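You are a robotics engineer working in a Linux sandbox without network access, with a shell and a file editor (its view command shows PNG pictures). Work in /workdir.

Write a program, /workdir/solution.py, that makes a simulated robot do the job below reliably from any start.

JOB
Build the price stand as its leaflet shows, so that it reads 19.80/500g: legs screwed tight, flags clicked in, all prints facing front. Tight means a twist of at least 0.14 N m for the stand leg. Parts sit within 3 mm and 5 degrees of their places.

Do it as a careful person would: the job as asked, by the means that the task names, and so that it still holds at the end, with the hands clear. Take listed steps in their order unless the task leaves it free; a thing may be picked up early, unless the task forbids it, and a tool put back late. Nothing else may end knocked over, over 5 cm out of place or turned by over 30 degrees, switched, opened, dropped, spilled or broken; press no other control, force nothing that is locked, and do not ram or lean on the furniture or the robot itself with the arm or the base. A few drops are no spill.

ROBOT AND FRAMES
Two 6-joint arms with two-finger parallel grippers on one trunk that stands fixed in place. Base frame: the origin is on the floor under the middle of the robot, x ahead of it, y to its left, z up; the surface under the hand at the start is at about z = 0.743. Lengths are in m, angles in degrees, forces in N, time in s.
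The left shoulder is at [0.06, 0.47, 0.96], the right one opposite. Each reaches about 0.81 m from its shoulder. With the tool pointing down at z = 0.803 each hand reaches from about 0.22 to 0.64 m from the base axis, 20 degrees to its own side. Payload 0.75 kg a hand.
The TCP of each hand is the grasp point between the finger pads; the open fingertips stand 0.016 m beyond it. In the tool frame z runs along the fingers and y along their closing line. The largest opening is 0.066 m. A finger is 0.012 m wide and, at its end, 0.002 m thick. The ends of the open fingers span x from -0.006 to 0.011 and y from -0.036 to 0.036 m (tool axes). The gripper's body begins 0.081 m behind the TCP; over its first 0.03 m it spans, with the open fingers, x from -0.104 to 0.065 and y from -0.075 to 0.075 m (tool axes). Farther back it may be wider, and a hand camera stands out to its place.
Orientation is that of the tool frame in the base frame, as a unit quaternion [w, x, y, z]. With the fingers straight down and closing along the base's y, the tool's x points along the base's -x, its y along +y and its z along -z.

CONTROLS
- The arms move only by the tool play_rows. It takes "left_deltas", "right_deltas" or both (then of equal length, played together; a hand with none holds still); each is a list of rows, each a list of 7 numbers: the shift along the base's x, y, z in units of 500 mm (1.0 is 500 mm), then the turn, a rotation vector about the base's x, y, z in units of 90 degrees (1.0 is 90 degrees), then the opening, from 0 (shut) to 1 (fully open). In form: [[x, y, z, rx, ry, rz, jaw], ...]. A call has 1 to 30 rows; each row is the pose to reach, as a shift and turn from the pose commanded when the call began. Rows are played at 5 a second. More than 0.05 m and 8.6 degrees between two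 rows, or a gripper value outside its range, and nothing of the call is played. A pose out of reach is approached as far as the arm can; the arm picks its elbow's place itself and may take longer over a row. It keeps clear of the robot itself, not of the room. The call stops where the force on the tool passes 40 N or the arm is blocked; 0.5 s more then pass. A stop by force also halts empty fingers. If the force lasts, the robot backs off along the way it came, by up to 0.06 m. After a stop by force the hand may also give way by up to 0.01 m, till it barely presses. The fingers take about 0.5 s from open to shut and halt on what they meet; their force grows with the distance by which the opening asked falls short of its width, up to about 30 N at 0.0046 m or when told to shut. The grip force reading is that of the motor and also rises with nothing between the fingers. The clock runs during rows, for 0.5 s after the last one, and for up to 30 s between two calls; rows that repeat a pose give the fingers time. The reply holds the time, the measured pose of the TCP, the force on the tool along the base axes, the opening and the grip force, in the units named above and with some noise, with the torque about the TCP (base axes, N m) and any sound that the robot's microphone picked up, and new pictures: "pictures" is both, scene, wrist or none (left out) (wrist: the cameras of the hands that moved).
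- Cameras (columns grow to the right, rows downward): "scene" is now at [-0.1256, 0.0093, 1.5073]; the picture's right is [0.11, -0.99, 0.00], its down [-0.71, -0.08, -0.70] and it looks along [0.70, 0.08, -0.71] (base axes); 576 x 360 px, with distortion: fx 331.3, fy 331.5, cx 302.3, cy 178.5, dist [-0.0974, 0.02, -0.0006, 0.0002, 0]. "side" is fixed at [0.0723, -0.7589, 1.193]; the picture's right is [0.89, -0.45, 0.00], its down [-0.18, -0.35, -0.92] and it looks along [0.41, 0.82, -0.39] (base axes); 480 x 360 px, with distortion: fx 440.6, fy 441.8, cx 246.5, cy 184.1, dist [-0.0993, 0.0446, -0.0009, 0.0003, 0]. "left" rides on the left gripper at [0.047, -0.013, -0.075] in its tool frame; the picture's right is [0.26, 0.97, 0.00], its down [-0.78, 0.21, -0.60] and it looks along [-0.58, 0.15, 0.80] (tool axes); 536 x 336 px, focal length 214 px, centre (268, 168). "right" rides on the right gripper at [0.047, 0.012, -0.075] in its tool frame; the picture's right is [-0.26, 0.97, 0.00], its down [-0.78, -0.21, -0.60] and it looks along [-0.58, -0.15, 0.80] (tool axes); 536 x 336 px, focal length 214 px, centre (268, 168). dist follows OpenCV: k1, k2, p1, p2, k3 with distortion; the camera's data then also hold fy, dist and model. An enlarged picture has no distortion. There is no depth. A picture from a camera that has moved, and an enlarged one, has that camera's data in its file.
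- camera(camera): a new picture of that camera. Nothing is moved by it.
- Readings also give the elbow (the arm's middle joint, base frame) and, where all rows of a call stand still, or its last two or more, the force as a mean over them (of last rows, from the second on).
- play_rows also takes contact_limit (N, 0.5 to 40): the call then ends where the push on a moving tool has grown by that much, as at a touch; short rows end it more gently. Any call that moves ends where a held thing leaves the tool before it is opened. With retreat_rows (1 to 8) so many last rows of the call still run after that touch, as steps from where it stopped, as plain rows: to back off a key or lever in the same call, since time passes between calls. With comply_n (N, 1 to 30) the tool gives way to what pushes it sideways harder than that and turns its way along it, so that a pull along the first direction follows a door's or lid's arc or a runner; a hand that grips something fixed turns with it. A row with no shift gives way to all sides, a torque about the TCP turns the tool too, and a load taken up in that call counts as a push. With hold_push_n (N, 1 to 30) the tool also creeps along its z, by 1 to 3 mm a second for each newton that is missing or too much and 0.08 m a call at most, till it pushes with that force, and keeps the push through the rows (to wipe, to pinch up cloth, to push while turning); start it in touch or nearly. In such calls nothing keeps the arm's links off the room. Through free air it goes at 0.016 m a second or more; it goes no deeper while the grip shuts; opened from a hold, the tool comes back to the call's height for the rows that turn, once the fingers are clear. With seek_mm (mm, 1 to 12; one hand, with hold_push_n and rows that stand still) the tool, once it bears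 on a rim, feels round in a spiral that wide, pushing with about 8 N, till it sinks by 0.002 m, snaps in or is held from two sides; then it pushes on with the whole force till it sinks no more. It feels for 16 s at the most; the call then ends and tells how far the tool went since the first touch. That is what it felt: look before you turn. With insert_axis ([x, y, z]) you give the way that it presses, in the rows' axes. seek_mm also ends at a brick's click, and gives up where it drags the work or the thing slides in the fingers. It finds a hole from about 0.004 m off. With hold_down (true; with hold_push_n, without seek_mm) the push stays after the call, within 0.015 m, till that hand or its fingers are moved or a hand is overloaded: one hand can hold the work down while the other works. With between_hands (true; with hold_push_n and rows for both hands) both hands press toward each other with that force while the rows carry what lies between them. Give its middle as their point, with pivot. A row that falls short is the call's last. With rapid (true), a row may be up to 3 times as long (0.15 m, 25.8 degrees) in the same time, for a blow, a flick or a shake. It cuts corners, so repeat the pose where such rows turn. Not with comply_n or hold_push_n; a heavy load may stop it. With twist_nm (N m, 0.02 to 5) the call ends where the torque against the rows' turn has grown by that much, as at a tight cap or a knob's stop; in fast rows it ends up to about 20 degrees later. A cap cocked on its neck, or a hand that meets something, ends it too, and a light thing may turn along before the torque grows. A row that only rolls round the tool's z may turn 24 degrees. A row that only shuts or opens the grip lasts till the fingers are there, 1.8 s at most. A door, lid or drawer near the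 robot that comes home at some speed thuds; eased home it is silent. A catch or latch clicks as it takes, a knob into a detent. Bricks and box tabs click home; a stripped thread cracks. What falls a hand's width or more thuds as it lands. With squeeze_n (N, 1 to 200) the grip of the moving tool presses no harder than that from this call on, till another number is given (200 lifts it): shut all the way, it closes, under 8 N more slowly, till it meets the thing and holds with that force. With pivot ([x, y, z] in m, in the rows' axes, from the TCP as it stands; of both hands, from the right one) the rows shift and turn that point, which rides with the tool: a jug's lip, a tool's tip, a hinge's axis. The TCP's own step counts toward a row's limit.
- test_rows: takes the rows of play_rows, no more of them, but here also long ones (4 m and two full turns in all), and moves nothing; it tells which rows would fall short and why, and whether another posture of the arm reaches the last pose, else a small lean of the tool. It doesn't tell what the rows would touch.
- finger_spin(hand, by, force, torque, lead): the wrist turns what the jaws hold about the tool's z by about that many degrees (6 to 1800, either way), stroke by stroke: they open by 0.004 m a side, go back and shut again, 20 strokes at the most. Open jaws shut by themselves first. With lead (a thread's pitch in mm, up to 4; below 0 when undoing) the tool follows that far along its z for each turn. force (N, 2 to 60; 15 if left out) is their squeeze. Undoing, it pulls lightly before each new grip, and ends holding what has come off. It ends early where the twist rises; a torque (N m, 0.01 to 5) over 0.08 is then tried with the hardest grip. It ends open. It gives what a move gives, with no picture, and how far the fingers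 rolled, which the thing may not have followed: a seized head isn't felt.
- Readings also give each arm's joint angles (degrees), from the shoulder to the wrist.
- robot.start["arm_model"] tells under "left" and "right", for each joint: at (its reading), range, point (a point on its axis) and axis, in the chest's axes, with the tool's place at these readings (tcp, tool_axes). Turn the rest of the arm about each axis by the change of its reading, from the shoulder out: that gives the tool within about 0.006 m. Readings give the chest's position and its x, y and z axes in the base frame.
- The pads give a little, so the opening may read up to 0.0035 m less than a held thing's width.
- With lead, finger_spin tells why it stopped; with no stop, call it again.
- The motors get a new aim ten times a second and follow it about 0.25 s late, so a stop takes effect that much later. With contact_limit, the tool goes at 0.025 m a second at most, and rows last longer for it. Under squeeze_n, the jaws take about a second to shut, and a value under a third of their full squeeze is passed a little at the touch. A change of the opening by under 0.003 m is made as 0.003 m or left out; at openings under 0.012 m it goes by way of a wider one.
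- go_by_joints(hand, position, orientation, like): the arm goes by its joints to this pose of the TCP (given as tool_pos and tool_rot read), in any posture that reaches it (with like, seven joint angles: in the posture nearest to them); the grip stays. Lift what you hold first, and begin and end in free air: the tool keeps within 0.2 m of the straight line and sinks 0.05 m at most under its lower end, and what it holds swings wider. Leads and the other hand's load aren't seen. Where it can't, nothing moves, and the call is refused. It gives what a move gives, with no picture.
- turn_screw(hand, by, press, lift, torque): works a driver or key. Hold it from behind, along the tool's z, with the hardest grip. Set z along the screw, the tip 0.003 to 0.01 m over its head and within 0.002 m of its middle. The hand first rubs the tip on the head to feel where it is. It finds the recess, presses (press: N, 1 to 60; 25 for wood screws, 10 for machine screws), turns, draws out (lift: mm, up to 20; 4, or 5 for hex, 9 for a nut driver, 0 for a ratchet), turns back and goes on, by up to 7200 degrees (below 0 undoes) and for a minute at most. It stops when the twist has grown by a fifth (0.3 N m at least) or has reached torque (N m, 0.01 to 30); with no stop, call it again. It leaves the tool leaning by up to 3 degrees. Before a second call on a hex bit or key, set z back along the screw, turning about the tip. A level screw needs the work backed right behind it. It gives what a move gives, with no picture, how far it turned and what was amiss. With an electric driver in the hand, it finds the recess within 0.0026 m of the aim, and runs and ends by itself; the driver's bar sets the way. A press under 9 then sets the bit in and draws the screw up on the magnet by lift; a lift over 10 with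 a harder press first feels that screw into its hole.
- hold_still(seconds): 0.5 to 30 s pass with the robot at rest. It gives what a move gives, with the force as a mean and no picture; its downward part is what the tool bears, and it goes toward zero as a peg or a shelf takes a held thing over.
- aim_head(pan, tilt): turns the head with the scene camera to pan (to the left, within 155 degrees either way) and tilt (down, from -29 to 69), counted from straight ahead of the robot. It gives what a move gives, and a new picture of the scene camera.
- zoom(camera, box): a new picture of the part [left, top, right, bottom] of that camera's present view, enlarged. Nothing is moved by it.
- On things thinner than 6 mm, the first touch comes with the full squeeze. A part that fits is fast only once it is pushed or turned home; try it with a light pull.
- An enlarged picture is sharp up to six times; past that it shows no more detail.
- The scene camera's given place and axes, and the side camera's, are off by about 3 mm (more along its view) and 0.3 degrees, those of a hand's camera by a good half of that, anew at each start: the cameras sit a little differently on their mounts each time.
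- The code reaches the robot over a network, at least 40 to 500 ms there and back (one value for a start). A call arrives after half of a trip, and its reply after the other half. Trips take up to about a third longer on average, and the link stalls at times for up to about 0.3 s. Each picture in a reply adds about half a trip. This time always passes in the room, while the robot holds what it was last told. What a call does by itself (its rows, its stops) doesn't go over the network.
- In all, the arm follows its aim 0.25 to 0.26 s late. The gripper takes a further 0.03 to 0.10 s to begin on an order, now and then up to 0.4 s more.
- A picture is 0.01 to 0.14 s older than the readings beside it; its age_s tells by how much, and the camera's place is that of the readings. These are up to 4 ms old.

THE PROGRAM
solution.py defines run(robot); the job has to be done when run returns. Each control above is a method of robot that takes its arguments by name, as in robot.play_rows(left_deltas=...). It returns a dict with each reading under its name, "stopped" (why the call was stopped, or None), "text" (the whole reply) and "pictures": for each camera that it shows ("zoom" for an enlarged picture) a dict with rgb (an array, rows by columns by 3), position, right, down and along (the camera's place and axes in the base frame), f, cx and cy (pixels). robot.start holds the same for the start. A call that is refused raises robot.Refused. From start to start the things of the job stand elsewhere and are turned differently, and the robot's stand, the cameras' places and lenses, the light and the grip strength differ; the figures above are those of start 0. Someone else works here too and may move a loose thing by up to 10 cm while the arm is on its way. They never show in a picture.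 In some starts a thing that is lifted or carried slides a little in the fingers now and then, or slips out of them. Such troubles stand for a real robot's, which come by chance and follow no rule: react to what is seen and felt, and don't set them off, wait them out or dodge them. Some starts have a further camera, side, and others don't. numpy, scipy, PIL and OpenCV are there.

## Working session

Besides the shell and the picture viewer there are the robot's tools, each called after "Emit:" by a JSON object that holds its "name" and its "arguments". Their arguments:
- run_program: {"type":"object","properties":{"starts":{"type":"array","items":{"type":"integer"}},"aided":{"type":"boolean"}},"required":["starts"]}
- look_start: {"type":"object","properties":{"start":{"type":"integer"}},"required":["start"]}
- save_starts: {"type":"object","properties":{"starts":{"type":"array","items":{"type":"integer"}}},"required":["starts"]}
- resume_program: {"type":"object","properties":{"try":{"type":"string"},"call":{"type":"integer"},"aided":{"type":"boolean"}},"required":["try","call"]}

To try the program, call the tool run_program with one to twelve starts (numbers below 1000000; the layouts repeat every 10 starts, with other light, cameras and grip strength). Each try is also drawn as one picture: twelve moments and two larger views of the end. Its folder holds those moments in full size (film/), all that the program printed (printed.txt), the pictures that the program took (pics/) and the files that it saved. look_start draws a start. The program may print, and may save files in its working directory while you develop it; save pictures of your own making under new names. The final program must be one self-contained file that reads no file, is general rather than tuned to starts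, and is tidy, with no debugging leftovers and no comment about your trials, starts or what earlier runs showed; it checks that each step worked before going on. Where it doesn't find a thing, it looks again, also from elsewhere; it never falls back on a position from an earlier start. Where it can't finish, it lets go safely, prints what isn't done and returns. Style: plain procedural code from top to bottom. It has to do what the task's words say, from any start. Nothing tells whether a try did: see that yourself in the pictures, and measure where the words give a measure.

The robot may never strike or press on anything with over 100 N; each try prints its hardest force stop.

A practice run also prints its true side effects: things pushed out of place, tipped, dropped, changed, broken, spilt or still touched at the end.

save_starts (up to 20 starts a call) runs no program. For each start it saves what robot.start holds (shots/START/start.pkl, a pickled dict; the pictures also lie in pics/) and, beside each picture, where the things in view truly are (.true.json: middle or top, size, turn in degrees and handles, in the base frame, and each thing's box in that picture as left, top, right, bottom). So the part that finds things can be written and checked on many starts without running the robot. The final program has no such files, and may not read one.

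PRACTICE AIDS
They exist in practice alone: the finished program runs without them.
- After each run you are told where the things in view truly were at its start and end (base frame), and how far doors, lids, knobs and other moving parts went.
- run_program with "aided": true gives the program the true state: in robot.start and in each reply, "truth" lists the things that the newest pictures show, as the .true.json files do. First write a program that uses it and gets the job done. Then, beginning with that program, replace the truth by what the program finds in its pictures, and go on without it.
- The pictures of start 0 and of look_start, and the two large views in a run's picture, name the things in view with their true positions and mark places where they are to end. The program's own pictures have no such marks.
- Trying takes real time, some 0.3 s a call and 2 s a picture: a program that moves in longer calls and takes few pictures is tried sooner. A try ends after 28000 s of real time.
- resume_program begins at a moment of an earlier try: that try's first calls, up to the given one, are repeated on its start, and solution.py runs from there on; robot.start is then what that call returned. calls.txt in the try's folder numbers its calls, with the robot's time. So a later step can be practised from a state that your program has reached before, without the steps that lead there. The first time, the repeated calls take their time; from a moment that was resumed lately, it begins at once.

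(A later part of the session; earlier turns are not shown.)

```bash
cd /workdir; ls runs | tail -12; cat runs/054_start267/log.txt | head -150
```

```text
052_start264
052_start268
052_start274
053_start254
054_start261
054_start262
054_start263
054_start265
054_start266
054_start267
054_start269
054_start278
  move 4 left 9 miss [0.3 1.7 4.1] open 66.1  trim [0. 0. 0.] 
  move 8 right 6 miss [-1.7  1.4 -1.9] open 66.1  trim [0. 0. 0.] 
# 14 t=12 survey
  look 17 scene board 0.84
## 18 t=12 adopt {kind=card rest=board mark=1.53}
## 19 t=12 adopt {kind=star rest=board mark=1.95}
## 20 t=12 adopt {kind=round rest=board mark=1.96}
## 21 t=12 adopt {kind=rail rest=lying mark=1.90}
## 22 t=12 adopt {kind=foot rest=lying mark=1.80}
## 23 t=12 adopt {kind=tile16 rest=board mark=1.87}
## 24 t=12 adopt {kind=tile30 rest=board mark=1.65}
## 25 t=12 adopt {kind=tile44 rest=board mark=1.88}
## 26 t=12 adopt {kind=tile30 rest=board mark=1.55}
## 27 t=12 adopt {kind=tile30 rest=board mark=1.74}
## 28 t=12 adopt {kind=tile30 rest=lying mark=1.88}
## 29 t=12 adopt {kind=tile30 rest=lying mark=1.66}
## 30 t=12 adopt {kind=tile30 rest=lying mark=1.84}
## 31 t=12 adopt {kind=tile30 rest=lying mark=1.87}
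## 32 t=12 adopt {kind=tile30 rest=lying mark=1.88}
## 33 t=12 adopt {kind=leg rest=lying mark=1.39}
## 38 t=12 adopt {kind=leg rest=lying mark=1.52}
  move 39 left 10 miss [ 0.9 -2.6 -1.6] open 0.0  trim [0. 0. 0.] 
  look 40 left board 0.73 rail 0.94 foot 0.96 card 0.34 leg_0 0.68 tile44 0.94 tile30_0 1.00 tile30_4 0.80
  move 41 left 10 miss [ 2.9 -0.6  1.8] open 0.0  trim [0. 0. 0.] 
  move 42 right 9 miss [-1.2  0.  -2.2] open 0.0  trim [0. 0. 0.] 
  look 43 right board 0.83 rail 0.94 foot 0.94 card 0.96 leg_1 0.90 tile30_2 0.97 tile30_7 1.00
# 43 survey -> None cpu 33
PROGRESS ready True 59.5
   part card board [140.5  -0.1   1.    0.   -0.4  -0. ]  
   part star board [-125.    60.1   16.5   -0.    -0.2   -0. ]  
   part round board [-125.   -60.    16.6   -0.    -0.2    0. ]  
   part rail board [ 56.  -11.   -0.7  -0.   -0.1  -0.6]  
   part foot board [-24.6   0.    0.    0.    0.    0. ]  
   part tile16 board [ 116.2 -225.    29.1    0.     0.1   -0. ]  point
   part tile30 0 board [-58.  225.1  29.   -0.   -0.    0.3]  three
   part tile44 board [ -0.1 225.1  29.   -0.   -0.1   0.2]  weight
   part tile30 1 board [116.  225.   29.    0.   -0.1   0.4]  seven
   part tile30 2 board [-116.2 -225.1   28.9    0.1   -0.2    0.1]  five
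   part tile30 3 board [108.1 175.2  27.6  -1.1  -0.7 121.7]  one
   part tile30 4 board [ -4.7 172.3  27.7  -0.1  -0.6  81.9]  eight
   part tile30 5 board [-157.5  -29.    28.4   -0.5    0.2  178.2]  nine
   part tile30 6 board [  85.7 -298.5   16.7   -0.7    0.1  107.2]  zero
   part tile30 7 board [ -29.7 -288.8   19.5   -1.1    0.4  124. ]  yuan
   part leg 0 board [ -81.1  155.3   15.  -128.6   14.1  114.2]  
   part leg 1 board [ -99.8 -155.2   -0.2   -0.3   -0.   100.9]  
CHECKPOINT ready 43
# 43 t=60 fit left leg
## 43 t=60 plan leg 0 [-24.7  80.   17.5   0.    0.    0. ]
## 43 plan -> {hand=left tool=[-122.9  164.1   18.8   12.8  122.7   -6.9] width=18 cost=2.66 target=[-24.7  80.   17.5   0.    0.    0. ] final=True} cpu 0
## 43 t=60 grip leg 0 {hand=left tool=[-122.9  164.1   18.8   12.8  122.7   -6.9] width=18 cost=2.66 target=[-24.7  80.   17.5   0.    0.    0. ] final=True} <function carry_out.<locals>.<lambda> at 0x7f275064bb00>
  move 44 right 9 miss [ 0.5 -0.4  2.2] open 0.0  trim [0. 0. 0.] 
  move 45 left 19 miss [ 0.6 -0.5  0. ] open 27.0  trim [0. 0. 0.] 
  look 47 scene board 0.97 foot 1.00 tile16 0.86 *card 0.84
  look 48 scene board 0.76 foot 1.00 star 0.95 round 0.99 tile44 0.77 tile30_0 0.90 *leg_0 0.80
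  look 49 left board 0.98 foot 0.92 card 0.98 tile30_0 0.92 tile30_3 1.00 tile30_4 0.95 *leg_0 0.86
  move 50 left 5 miss [ 0.1 -0.4 -0.4] open 27.0  trim [-0.6  0.3 -0.2] 
  look 51 scene board 0.81 foot 0.99 star 0.95 round 0.98 tile44 0.79 tile30_0 1.00 *leg_0 0.84
  look 52 left board 0.92 foot 1.00 card 0.97 tile30_3 0.76 tile30_4 0.72 *leg_0 0.81
  move 53 left 3 miss [-0.7  0.1 -0.9] open 27.0  trim [-0.5  0.8 -0.2] 
  look 54 scene board 0.82 foot 0.99 star 0.95 round 0.97 tile44 0.73 tile30_0 0.91 *leg_0 0.83
  look 55 left board 0.86 foot 1.00 card 0.93 tile30_3 0.96 tile30_4 0.88 *leg_0 0.83
  move 56 left 1 miss [-0.8 -0.4 -0.6] open 27.0  trim [0.1 0.2 0.5] 
  look 57 scene board 0.81 foot 0.99 star 0.94 round 0.98 tile44 0.73 tile30_0 0.93 *leg_0 0.81
  look 58 left board 0.90 foot 0.98 card 0.81 tile30_4 1.00 *leg_0 0.87
## 59 grip -> True cpu 2
## 59 t=79 way_out leg 0
## 59 way_out -> [0. 0. 0.] cpu 0
  move 60 left 6 miss [-0.3 -0.3 -2.1] open 16.5 [ -81.4  155.9   48.4 -128.6   13.6  115.2] inhand [ -20.7    0.    38.2 -168.9    0.9  -61.5] trim [0.1 0.2 0.5] 
  look 61 scene board 0.80 foot 1.00 star 0.95 round 1.00 tile44 0.86 *leg_0 0.86
  look 62 left board 0.77 rail 1.00 foot 0.94 tile30_0 0.92 *leg_0 0.79
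## 62 t=82 plan leg 0 [-24.7  80.1  17.5   0.    0.    0. ]
## 62 plan -> {hand=left tool=[-124.5  164.4   52.6   12.   123.2   -6.7] width=18 cost=3.65 target=[-24.7  80.1  17.5   0.    0.    0. ] final=True} cpu 0
## 62 t=82 put leg 0 foot [ 0.  80.  17.5  0.   0.   0. ] 6.50
   TEXT 63 stopped in row 22 (left hand): the held thing left the tool; the commanded pose is now the measured one
  move 63 left 26 miss [-70.9  25.7 100.8] open 0.0 [-89.5 110.3 146.7   5.7   1.8 -77.7] inhand [-20.8   0.2  38.8 169.1  -1.1  61.6] trim [0. 0. 0.] STOPPED
  TRAVEL FAILED left [-27.   88.8  87.1 118.3 -92.   43.3]
### 63 t=89 lose leg 0
## 63 put -> False cpu 1
## 63 t=89 survey
  move 65 left 16 miss [ 0.4 -3.   1.4] open 0.0  trim [0. 0. 0.] 
  look 68 scene board 0.97 foot 1.00 tile16 0.90 *card 0.86
  look 69 scene board 0.90 foot 0.99 card 0.69 star 0.95 round 0.96 tile44 0.92 tile30_0 0.93 tile30_1 0.97 tile30_2 0.81 tile16 0.87
### 70 t=94 adopt {kind=leg rest=lying mark=1.37}
## 70 survey -> None cpu 10
## 70 t=94 plan leg 0 [-24.7  80.1  17.5   0.    0.    0. ]
## 70 plan -> None cpu 0
## 70 t=94 clear_way leg 0 left leg
### 70 t=94 plan leg 0 [-24.7  80.1  17.5   0.    0.    0. ] [star rail tile30 4 tile30 5]
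### 70 plan -> None cpu 0
## 70 clear_way -> False cpu 0
## 70 t=94 plan leg 0 [-24.7  80.1  17.5   0.    0.    0. ]
## 70 plan -> None cpu 0
## 70 t=94 clear_way leg 0 left leg
### 70 t=94 plan leg 0 [-24.7  80.1  17.5   0.    0.    0. ] [star rail tile30 4 tile30 5]
### 70 plan -> None cpu 0
## 70 clear_way -> False cpu 0
## 70 t=94 plan leg 0 [-24.7  80.1  17.5   0.    0.    0. ]
## 70 plan -> None cpu 0
## 70 t=94 clear_way leg 0 left leg
### 70 t=94 plan leg 0 [-24.7  80.1  17.5   0.    0.    0. ] [star rail tile30 4 tile30 5]
### 70 plan -> None cpu 0
## 70 clear_way -> False cpu 0
## 70 t=94 plan leg 0 [-24.7  80.1  17.5   0.    0.    0. ]
## 70 plan -> None cpu 0
## 70 t=94 clear_way leg 0 left leg
### 70 t=94 plan leg 0 [-24.7  80.1  17.5   0.    0.    0. ] [star rail tile30 4 tile30 5]
### 70 plan -> None cpu 0
## 70 clear_way -> False cpu 0
# 70 fit -> False cpu 13
# 70 t=94 fit left leg
## 70 t=94 plan leg 0 [-24.7  80.1  17.5   0.    0.    0. ]
## 70 plan -> None cpu 0
## 70 t=94 clear_way leg 0 left leg
### 70 t=94 plan leg 0 [-24.7  80.1  17.5   0.    0.    0. ] [star rail tile30 4 tile30 5]
### 70 plan -> None cpu 0
## 70 clear_way -> False cpu 0
## 70 t=94 plan leg 0 [-24.7  80.1  17.5   0.    0.    0. ]
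## 70 plan -> None cpu 0
## 70 t=94 clear_way leg 0 left leg
### 70 t=94 plan leg 0 [-24.7  80.1  17.5   0.    0.    0. ] [star rail tile30 4 tile30 5]
### 70 plan -> None cpu 0
## 70 clear_way -> False cpu 0
## 70 t=94 plan leg 0 [-24.7  80.1  17.5   0.    0.    0. ]
## 70 plan -> None cpu 0
## 70 t=94 clear_way leg 0 left leg
### 70 t=94 plan leg 0 [-24.7  80.1  17.5   0.    0.    0. ] [star rail tile30 4 tile30 5]
### 70 plan -> None cpu 0
## 70 clear_way -> False cpu 0
## 70 t=94 plan leg 0 [-24.7  80.1  17.5   0.    0.    0. ]
## 70 plan -> None cpu 0
## 70 t=94 clear_way leg 0 left leg
### 70 t=94 plan leg 0 [-24.7  80.1  17.5   0.    0.    0. ] [star rail tile30 4 tile30 5]
### 70 plan -> None cpu 0
## 70 clear_way -> False cpu 0
# 70 fit -> False cpu 0
# 70 t=94 fit left leg
## 70 t=94 plan leg 0 [-24.7  80.1  17.5   0.    0.    0. ]
## 70 plan -> None cpu 0
## 70 t=94 clear_way leg 0 left leg
### 70 t=94 plan leg 0 [-24.7  80.1  17.5   0.    0.    0. ] [star rail tile30 4 tile30 5]
### 70 plan -> None cpu 0
## 70 clear_way -> False cpu 0
## 70 t=94 plan leg 0 [-24.7  80.1  17.5   0.    0.    0. ]
## 70 plan -> None cpu 0
## 70 t=94 clear_way leg 0 left leg
### 70 t=94 plan leg 0 [-24.7  80.1  17.5   0.    0.    0. ] [star rail tile30 4 tile30 5]
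### 70 plan -> None cpu 0
## 70 clear_way -> False cpu 0
## 70 t=94 plan leg 0 [-24.7  80.1  17.5   0.    0.    0. ]
## 70 plan -> None cpu 0
```

```bash
cd /workdir; ls runs/054_start267; ls runs/054_start267/pics | tail; tail -30 runs/054_start267/log.txt; cat src/p4.py
```

```text
calls.txt
ck_leftleg.pkl
ck_ready.pkl
film
film.png
log.txt
ov
pics
printed.txt
solution.py
078_zoom.json
078_zoom.png
079_zoom.json
079_zoom.png
080_zoom.json
080_zoom.png
081_zoom.json
081_zoom.png
082_zoom.json
082_zoom.png
   part tile30 0 board [-57.8 225.2  28.9  -0.1  -0.1   0.2]  three
   part tile44 board [ -0.  225.1  28.9   0.   -0.1   0.3]  weight
   part tile30 1 board [116.  225.1  29.   -0.   -0.    0.4]  seven
   part tile30 2 board [-116.2 -225.2   28.9    0.1   -0.2    0.1]  five
   part tile30 3 board [108.3 175.2  27.4  -0.9  -0.8 121.7]  one
   part tile30 4 board [ -4.1 172.5  27.1  -0.3  -0.8  80.5]  eight
   part tile30 5 board [-157.5  -29.1   28.4   -0.5    0.2  178.2]  nine
   part tile30 6 board [  85.6 -298.5   16.7   -0.7    0.1  107.2]  zero
   part tile30 7 board [ -29.7 -288.9   19.4   -1.1    0.4  124. ]  yuan
   part leg 1 board [ -99.8 -155.3   -0.2   -0.3   -0.   101. ]  
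   part leg 0 board [-100.4  103.6   16.    71.4   76.5  -63.3]  
CHECKPOINT left leg 70
>> 70 Not done: left leg, right leg, rail, yuan, one, nine, point, eight, zero, weight, card, star, round
   part card board [140.6  -0.2   1.    0.   -0.4  -0. ]  
   part star board [-125.    60.1   16.7   -0.    -0.2   -0. ]  
   part round board [-125.   -60.    16.8   -0.    -0.2    0. ]  
   part rail board [ 56.2 -11.   -0.9  -0.   -0.1  -0.6]  
   part foot board [-24.7   0.1   0.    0.    0.    0. ]  
   part tile16 board [ 116.1 -225.1   29.1   -0.     0.1   -0.4]  point
   part tile30 0 board [-57.8 225.2  28.9  -0.1  -0.1   0.2]  three
   part tile44 board [ -0.  225.1  28.9   0.   -0.1   0.3]  weight
   part tile30 1 board [116.  225.1  29.   -0.   -0.    0.4]  seven
   part tile30 2 board [-116.2 -225.2   28.9    0.1   -0.2    0.1]  five
   part tile30 3 board [108.3 175.2  27.4  -0.9  -0.8 121.7]  one
   part tile30 4 board [ -4.1 172.5  27.1  -0.3  -0.8  80.5]  eight
   part tile30 5 board [-157.5  -29.1   28.4   -0.5    0.2  178.2]  nine
   part tile30 6 board [  85.6 -298.5   16.7   -0.7    0.1  107.2]  zero
   part tile30 7 board [ -29.7 -288.9   19.4   -1.1    0.4  124. ]  yuan
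   part leg 1 board [ -99.8 -155.3   -0.2   -0.3   -0.   101. ]  
   part leg 0 board [-100.4  103.6   16.    71.4   76.5  -63.3]  


# ---------------------------------------------------------------------------- choosing grasps

LIFT, BACK_OFF, FINGER_GAP, GUARD_GAP, HELD_LEEWAY = 35.0, 45.0, 4.5, 3.0, 2.5
SKEWS = {"leg": (), "rail": (10, 18), "card": (3, 5, 7, 10)}
EASY_SKEW = {"rail": 10, "card": 4}
HOLDER_DEPTH = {"card": 17.0, "star": PIN_LENGTH, "round": PIN_LENGTH}


def grasp_table(kind):
    """All grasps of a kind of part, as tool poses in its frame with their width and cost."""
    if kind.startswith("tile"):
        width = float(kind[4:])
        grips = [(EX, 10, (0, 0, 18), 2, 0), (EX, 10, (0, 0, 0), 4, 2),
                 (EY, width, (0, 0, 17), 3, 0.3), (EY, width, (0, 0, 17), 0, 0.8),
                 (EY, width, (0, 0, 0), 3, 0.6), (EY, width, (0, 0, 0), 0, 1.1),
                 (EY, width, (0, 0, -17), 3, 3), (EY, width, (0, 0, -17), 0, 3.5),
                 (EZ, 56, (0, 0, 0), 3, 1.5), (EZ, 56, (0, 0, 0), 0, 2)]
    elif kind == "leg":
        grips = [(EY, 18, (0, 0, 35), 5, 0)]
    elif kind == "rail":
        grips = [(EX, 38, (0, y, 24), 3, abs(y) / 6) for y in (0, -15, 15, -30, 30)]
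    elif kind == "card":
        spots = [(0, 111)] + [(s * y, z) for s in (-1, 1)
                              for y, z in ((25, 111), (50, 111), (80, 111), (80, 80))]
        grips = [(EX, 5, (0, y, z), 2, abs(y) / 30) for y, z in spots]
    else:
        grips = [(EX, 5, (0, 0, 118), 5, 0), (EY, 14, (0, 0, 30), 3, 6)]
    poses, widths, costs = [], [], []
    for axis, width, point, depth, cost in grips:
        for z in rot(np.outer(np.arange(0, 360, 10) * DEG, axis)) @ np.roll(axis, 1):
            for y in (axis, -axis):
                R = np.c_[np.cross(y, z), y, z]
                poses.append(pose(point + depth * z - R @ FINGERTIP, R))
                widths.append(width)
                costs.append(cost)
    poses = np.array(poses)
    own = placed_boxes(np.eye(4), SHAPES[kind]["boxes"])
    keep = gaps(apply(poses, PALM_BALLS[:, :3]), PALM_BALLS[:, 3], own) > 4
    return dict(kind=kind, T=poses[keep], width=np.array(widths)[keep], cost=np.array(costs)[keep],
                leeway=np.zeros(keep.sum()))


GRASPS = {kind: grasp_table(kind) for kind in SHAPES if kind not in ("board", "foot")}


def alike(kind, T):
    """The poses that make no difference to a part's job: a leg may be turned about its axis."""
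    if kind != "leg":
        return T[None]
    level = np.arctan2(-T[2, 0], T[2, 1]) + np.pi / 2 if abs(T[2, 2]) < 0.7 else 0
    return T @ turn(EZ, level + np.arange(0, 360, 15 if abs(T[2, 2]) > 0.7 else 180) * DEG)


def stance_costs(hand, T, widths, leeway, boxes):
    """What it costs to come to these tool poses open and to rise from them; inf if it cannot.
    The leeway, in mm and degrees, is how far a pose may eat into the margins."""
    cost, leeway = np.full(len(T), np.inf), np.maximum(leeway, 1.2 * state["daring"])
    k = np.flatnonzero(T[:, 2, 2] < 0.2 + DEG * leeway)
    if len(k) == 0:
        return cost
    q = joints_at(hand, np.stack([T[k], T[k] @ up(-BACK_OFF / 3), T[k] @ up(-BACK_OFF),
                                  up(LIFT) @ T[k]]))
    room = joint_room(q).min(0)
    fine = (room > -DEG * leeway[k]) & (np.nan_to_num(np.ptp(q, axis=0).max(1), nan=9) < 40 * DEG)
    k, q, room = k[fine], q[:, fine], room[fine]
    for width in np.unique(widths[k]):
        balls = tool_balls(hand, min(width + 2 * FINGER_GAP, FULL_OPENING))
        i = np.flatnonzero(widths[k] == width)
        gap = np.full(len(i), 30.0)
        for stage in q:
            if len(i):
                gap = np.minimum(gap, clearance(hand, stage[i], balls, boxes, False))
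                fine = gap > 0.3 - leeway[k[i]]
                i, gap = i[fine], gap[fine]
        tilt = np.arccos(np.clip(-T[k[i], 2, 2], -1, 1))
        cost[k[i]] = (3 * np.maximum(1 - gap / 7, 0) ** 2 + (tilt / (70 * DEG)) ** 2
                      + 1.5 * np.maximum(1 - room[i] / (20 * DEG), 0) ** 2)
    return cost


def grasp_costs(table, T, boxes, wanted=None, skews=(), rolls=()):
    """Cost and tool pose of each hand's grasps of a part at pose T. A skewed or rolled grasp meets
    the part at an angle, and the part swings square as it is gripped and lifted."""
    kind = table["kind"]
    skews, rolls = (np.r_[0, angles, np.negative(angles)] for angles in (skews, rolls))
    angles = np.array([(0, 0, 0, skew, 0, roll) for skew in skews for roll in rolls])
    strain = (angles ** 2).sum(1) / EASY_SKEW.get(kind, 7) ** 2
    leans = twist(angles * DEG, FINGERTIP - 4 * EZ)
    cost = np.full((2, len(table["T"])), np.inf)
    tools, squares = np.zeros((2,) + cost.shape + (4, 4))
    for h, hand in enumerate(HANDS):
        k = np.arange(cost.shape[1]) if wanted is None else np.flatnonzero(wanted[h])
        if len(k):
            square = alike(kind, T)[None] @ table["T"][k, None]
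            options = (square[:, :, None] @ leans).reshape(len(k), -1, 4, 4)
            widths, leeway = np.repeat([table["width"][k], table["leeway"][k]], options.shape[1], 1)
            costs = stance_costs(hand, options.reshape(-1, 4, 4), widths, leeway, boxes)
            costs = (costs.reshape(len(k), -1, len(leans)) + strain).reshape(len(k), -1)
            best, each = costs.argmin(1), np.arange(len(k))
            cost[h, k] = costs[each, best] + table["cost"][k] / 2
            tools[h, k], squares[h, k] = options[each, best], square[each, best // len(leans)]
    return cost, tools, squares


def resting_poses(kind):
    """The ways a part can be set down on the origin."""
    if kind.startswith("tile"):
        ways = [(up(28), 30), (up(5) @ turn(EY, 90 * DEG), 45), (up(5) @ turn(EY, -90 * DEG), 45)]
    elif kind == "leg":
        ways = [(np.eye(4), 360), (pose((-30, 0, 13.9)) @ turn(EY, 96.6 * DEG), 45)]
    elif kind == "rail":
        ways = [(np.eye(4), 15)]
    else:
        ways = []
    return [turn(EZ, a * DEG) @ T for T, step in ways for a in range(0, 360, step)]


def set_down_places(name, boxes):
    """Poses in a holder or on the free part of the board, where a part can wait."""
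    kind = parts[name]["kind"]
    if kind in HOLDER_DEPTH:
        others = solids(["board", name])
        return [T for parent, T in seats(kind) if parent == "board" and (
            T[0, 0] > 0.99 or kind != "card") and overlap(kind, T, others) < 0]
    raised = [(T, half) for T, half in boxes if inv(T)[2, 3] + half @ np.abs(T[:3, 2]) > 1]
    grid = np.array([(x, y, 6.0) for x in range(-135, 121, 15) for y in range(-170, 171, 10)])
    free = np.minimum(gaps(grid[:, None], np.array([25.0]), raised) + 25, 48)
    spots, (count, spacing) = [], (200, 14) if kind == "rail" else (12, 65)
    for k in np.argsort(-free + 0.03 * grid[:, 0]):
        if free[k] > 24 and all(np.linalg.norm(grid[k] - spot) > spacing for spot in spots):
            spots.append(grid[k])
    ways = resting_poses(kind)
    poses = np.array([pose(spot * (1, 1, 0)) @ T for spot in spots[:count] for T in ways])
    if len(poses) == 0:
        return []
    balls = part_balls(SHAPES[kind])
    middles = apply(poses, balls[:, :3])
    return list(poses[(gaps(middles, balls[:, 3], raised) > (3 if state["daring"] else 6))
                      & (middles[:, :, 0].min(1) > -153)])


def first_grasps(name, boxes):
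    """The grasps that a part can be taken by now, or the one that it is held by."""
    table = GRASPS[parts[name]["kind"]]
    if held(name):
        hand, grip = parent_of(name), inv(nodes[name]["T"])
        table = dict(table, T=np.vstack([[grip], table["T"]]), cost=np.r_[3, table["cost"]],
                     width=np.r_[parts[name]["width"], table["width"]],
                     leeway=np.r_[HELD_LEEWAY, table["leeway"]])
        costs = np.full((2, len(table["T"])), np.inf)
        costs[HANDS.index(hand), 0] = 0
        return table, costs, *np.tile(where(hand), (2,) + costs.shape + (1, 1))
    free = np.outer([not arms[hand]["held"] for hand in HANDS], np.ones(len(table["T"])))
    sunk = overlap(table["kind"], where(name), solids([name])) > 4
    skews = SKEWS.get(table["kind"], (3, 6) if sunk else (5, 10))
    rolls = (10, 18) if state["daring"] and name.startswith("tile") and is_loose(name) else ()
    return table, *grasp_costs(table, where(name), boxes, free, skews, rolls)


def plan(name, goal, without=(), keep_free=None):
    """The first step of the cheapest way to bring a part to its goal, with at most three
    set-downs; None if there is no way. With boxes to keep free, the step is a set-down."""
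    boxes = obstacles([name, *without])
    table, taking, tools, squares = first_grasps(name, boxes)
    for hand, tool in parts[name]["failed grasps"]:
        h = HANDS.index(hand)
        taking[h] += 4 * (angle(inv(tool) @ tools[h]) < 25 * DEG) * (not held(name))
    if not np.isfinite(taking.min()):
        return None

    def penalty(T):
        return 6 * sum(np.abs(apply(T, EX * 20) - apply(old, EX * 20)).max() < 12
                       for old in parts[name]["failed places"]) * held(name)

    boxes += keep_free or []
    giving = 2 * grasp_costs(table, goal, boxes)[0]
    total = taking + giving + (np.inf if keep_free else penalty(goal))
    target = [goal] * taking.size
    if total.min() > 9 + 6 * held(name):
        places = set_down_places(name, boxes)
        wanted = np.isfinite(taking) | np.isfinite(giving)
        costs = [grasp_costs(table, T, boxes, wanted)[0] for T in places]
        onward = np.array([5 + (cost + giving).min() for cost in costs])
        if places and min(total.min(), (np.min(costs + taking, (1, 2)) + onward).min()) > 20:
            costs = [grasp_costs(table, T, boxes)[0] for T in places]
            for _ in range(2):
                via = np.min(costs + onward[:, None, None], 0)
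                onward = np.minimum(onward, 5 + np.min(costs + via, (1, 2)))
        for T, cost, rest in zip(places, costs, onward):
            own = taking + cost + penalty(T) + (min(rest, 40) if keep_free or held(name) else rest)
            target = [T if better else old for better, old in zip((own < total).ravel(), target)]
            total = np.minimum(own, total)
    if not np.isfinite(total.min()):
        return None
    h, k = np.unravel_index(total.argmin(), total.shape)
    target = target[total.argmin()]
    return dict(hand=HANDS[h], tool=tools[h, k], square=squares[h, k], width=table["width"][k],
                cost=total.min(), target=target, final=target is goal)
```

```bash
cd /workdir; cat src/p7.py
```

```text
# ---------------------------------------------------------------------------- the job
# Each item has the part it goes on, its pose there, and how deep it sinks below the rim.

PLACES = {
    "left leg": ("foot", pose((0, STUD_Y, FOOT_TOP + 5.5)), 6.5),
    "right leg": ("foot", pose((0, -STUD_Y, FOOT_TOP + 5.5)), 6.5),
    "rail": ("foot", up(FOOT_TOP + LEG_SHOULDER), LEG_TOP - LEG_SHOULDER),
    **{tile: ("rail", pose((POCKET_X, y, RAIL_TOP - POCKET_DEPTH + 28)), POCKET_DEPTH)
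       for tile, (y, _) in POCKETS.items()},
    "card": ("rail", pose((SLOT_X, 0, RAIL_TOP - SLOT_DEPTH)), SLOT_DEPTH),
    "star": ("rail", pose((0, HOLE_Y, RAIL_TOP + 2)), PIN_LENGTH - 2),
    "round": ("rail", pose((0, -HOLE_Y, RAIL_TOP + 2)), PIN_LENGTH - 2),
}


def goal_of(item):
    """Where an item is to end, also while the rail is not yet on its legs."""
    parent, place, _ = PLACES[item]
    on_legs = parent == "foot" or parent_of("rail") == "foot"
    return (where(parent) if on_legs else goal_of("rail")) @ place


def part_for(item):
    """The name of the part that is to become an item of the stand; None if it is missing."""
    if not known("foot") or not known("rail"):
        return None
    if item in TILES:
        return tile_named(item)
    if not item.endswith("leg"):
        return item if known(item) else None
    legs = [name for name in parts if parts[name]["kind"] == "leg" and known(name)]
    stud = goal_of(item)[:3, 3]
    away = {name: np.linalg.norm(middle(name) - stud) for name in legs}
    legs = [name for name in legs if parent_of(name) != "foot" or away[name] < 60]
    return min(legs, key=lambda name: (not held(name), away[name]), default=None)


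def is_seated(item):
    name = part_for(item)
    if name is None or held(name):
        return False
    error = inv(goal_of(item)) @ where(name)
    if item.endswith("leg"):
        return np.hypot(*error[:2, 3]) < 3 and error[2, 3] < 3.5 and error[2, 2] > np.cos(9 * DEG)
    loose = {"star": 2.5, "round": 2.5, "card": 1.25}.get(item, 1)
    return np.linalg.norm(error[:3, 3]) < 2.7 * loose and angle(error) < 4.5 * loose * DEG


def lacks_rail(item):
    return PLACES[item][0] == "rail" and not is_seated("rail")


def carry_out(name, step, item=None):
    """Takes a part, or puts the held part where the plan says."""
    if not held(name):
        return take(name, step, lambda: item is None or part_for(item) == name)
    if step["final"]:
        return put(name, *PLACES[item])
    return put(name, "board", step["target"], HOLDER_DEPTH.get(name, 0))


def set_aside(name, keep_free):
    """Sets a part down where it is out of the way and handy for later."""
    items = [item for item in PLACES if part_for(item) == name]
    goal = goal_of(items[0]) if items else where(name)
    for _ in range(6):
        step = known(name) and not state["search"] and plan(name, goal, keep_free=keep_free)
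        if not step:
            return False
        was_held = held(name)
        if carry_out(name, step) and was_held:
            return True
    return False


def room_round(T, kind, margin):
    ends = apply(T, SHAPES[kind]["corners"])
    return placed_boxes(np.eye(4), np.c_[ends.min(0) - margin, ends.max(0) + margin].reshape(1, 6))


def free_hands(but=None):
    """Sets down whatever the hands hold, except one part."""
    for hand in HANDS:
        name = arms[hand]["held"]
        if name and name != but and holds(name):
            set_aside(name, placed_boxes(np.eye(4), SURROUNDINGS))
            if held(name):
                put_back(name)


def in_the_way(name, goal):
    """Yields each loose part whose absence would let a part get to its goal, with the first step
    then. The nearest come first, and last those that are in the way together with others."""
    def distance(other):
        outline = apply(where(other), OUTLINES[parts[other]["kind"]][:, :3])
        return np.linalg.norm(outline[:, None] - (middle(name), goal[:3, 3]), axis=2).min()

    needed = {part_for(item) for item in PLACES if not is_seated(item)} - {None, name}
    others = sorted(needed, key=distance)
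    step = plan(name, goal, others)
    if step is None:
        return
    for other in others:
        alone = plan(name, goal, [other])
        if alone:
            yield other, alone
    for other in sorted(others[::-1], key=lambda other: other not in HOLDER_DEPTH):
        fewer = [each for each in others if each != other]
        also = plan(name, goal, fewer)
        if also:
            others, step = fewer, also
    for other in others:
        yield other, step


def clear_way(name, item):
    """Moves a loose part that keeps the hands from an item or from its place. The card and the
    flags cannot be set down, so one hand holds them up while the other moves the item out."""
    goal = goal_of(item)
    for other, step in in_the_way(name, goal):
        if other not in HOLDER_DEPTH:
            keep_free = [box for T in (where(name), step["target"], goal)
                         for box in room_round(T, parts[name]["kind"], 35)]
            moved = set_aside(other, keep_free + rail_room() * (not state["daring"]))
        else:
            keep_free = room_round(where(other), other, 20)
            arms[step["hand"]]["held"] = name
            lift = plan(other, where(other))
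            arms[step["hand"]]["held"] = None
            moved = (bool(lift) and carry_out(other, lift) and park(lift["hand"])
                     and set_aside(name, keep_free))
        if moved or state["search"] or any(map(held, parts)):
            return moved
    return False


def rail_room():
    """The space that the rail and its tiles will take up, with all that lies below them."""
    room = [(-22, 22, -153, 153, -FOOT_TOP - LEG_SHOULDER, RAIL_TOP),
            (-16, -3, -120, 120, RAIL_TOP, 76)]
    return placed_boxes(goal_of("rail"), np.array(room, float))


def clear_foot_room():
    """Moves the tiles that the foot might topple if it slides while a leg is screwed on."""
    for name in filter(None, map(part_for, POCKETS)):
        if overlap(parts[name]["kind"], where(name), room_round(where("foot"), "foot", 17)) > 0:
            set_aside(name, room_round(where("foot"), "foot", 25) + rail_room())


def clear_rail_room():
    """Moves the tiles that would be under the rail, or hard to reach, once it is on."""
    for name in filter(None, map(part_for, POCKETS)):
        boxes = obstacles([name, "rail"])
        now, later = (first_grasps(name, boxes + more)[1].min() for more in ([], rail_room()))
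        if later > now + 2.5 or overlap(parts[name]["kind"], where(name), rail_room()) > 0:
            set_aside(name, rail_room())


def fit(item):
    """Brings an item to its place, step by step, looking again whenever something is amiss.
    Where no way is found, things are moved aside, and after that the margins are narrowed."""
    setbacks, knocks = 0, state["knocks"]
    for _ in range(30):
        if state["search"] or part_for(item) is None:
            survey()
        name = part_for(item)
        if is_seated(item) or setbacks > 3 or state["knocks"] > knocks + 4 or lacks_rail(item):
            break
        state["daring"] = setbacks >= 1
        free_hands(but=name)
        if state["search"] or (held(name) and not holds(name)):
            continue
        step = name and plan(name, goal_of(item))
        if step:
            carry_out(name, step, item)
        elif held(name):
            put_back(name)
            setbacks += 0.5
        else:
            setbacks += 0.4 if name and clear_way(name, item) else 1
    state["daring"] = False
    return is_seated(item)


def get_ready(robot):
    """Learns how the cameras sit, finds the board and then all the parts."""
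    begin(robot)
    ahead = np.array([450.0, 0, 750])
    add_node("base", "board", pose(-ahead))
    state["lens"]["scene"], state["search"] = robot.start["pictures"]["scene"], False
    for hand in HANDS:
        set_jaw(hand, FULL_OPENING)
        calibrated = calibrate_mount(hand)
        if park(hand) and not calibrated:
            calibrate_mount(hand)
    for hand in HANDS:
        park(hand)
    shifts = (0, 0, 0), (0, 250, 0), (0, -250, 0), (150, 0, 0)
    if not any(find_board(ahead + shift) for shift in shifts):
        return False
    survey(least=2)
    return True


def fit_leg(item):
    return any(fit(item) and screw(part_for(item), PLACES[item][1][1, 3]) for _ in range(4))


def fit_on_stand(item):
    if not is_seated(item) and fit(item) and item == "card":
        stand_card_upright()
    return is_seated(item)


def look_over_stand():
    """Takes the hands away, looks at each part on the rail, and marks those that are gone."""
    for hand in HANDS:
        park(hand)
    all_in_place()
    for name in [name for name in parts if parent_of(name) == "rail"]:
        region = round_about(middle(name), shape_of(name)["radius"] + 12)
        if look("scene", region, 5, name).get(name, 1) < 0.5:
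            lose(name)


def build():
    """Does the leaflet's steps in their order, and goes over them again till the stand is right.
    Returns what is not done."""
    items = list(PLACES)
    for k, item in enumerate(items[:2]):
        clear_foot_room()
        if not fit_leg(item):
            return items[k:]
    clear_rail_room()
    clicked = False
    for _ in range(5):
        failed = next((item for item in items[2:] if not fit_on_stand(item)), None)
        if failed:
            left = [item for item in items[2:] if lacks_rail(item) or not is_seated(item)]
            if lacks_rail(failed):
                continue
            break
        clicked = clicked or click_flags()
        upright = stand_card_upright()
        look_over_stand()
        checks = {item: is_seated(item) for item in items[2:]}
        checks["clicking the flags in"] = clicked
        checks["standing the card upright"] = (upright and checks["card"]
                                               and abs(card_lean()) < MOST_LEAN)
        left = [step for step, done in checks.items() if not done]
        if not left:
            break
    return left


def run(robot):
    left = ["everything, as the work board was not found"]
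    try:
        if get_ready(robot):
            left = build()
    except robot.Refused as refusal:
        left = [f"the rest of the job, as the robot refused a move ({refusal})"]
    free_hands()
    for hand in HANDS:
        park(hand)
    print("Not done: " + ", ".join(left) if left else "The price stand is built.")
```

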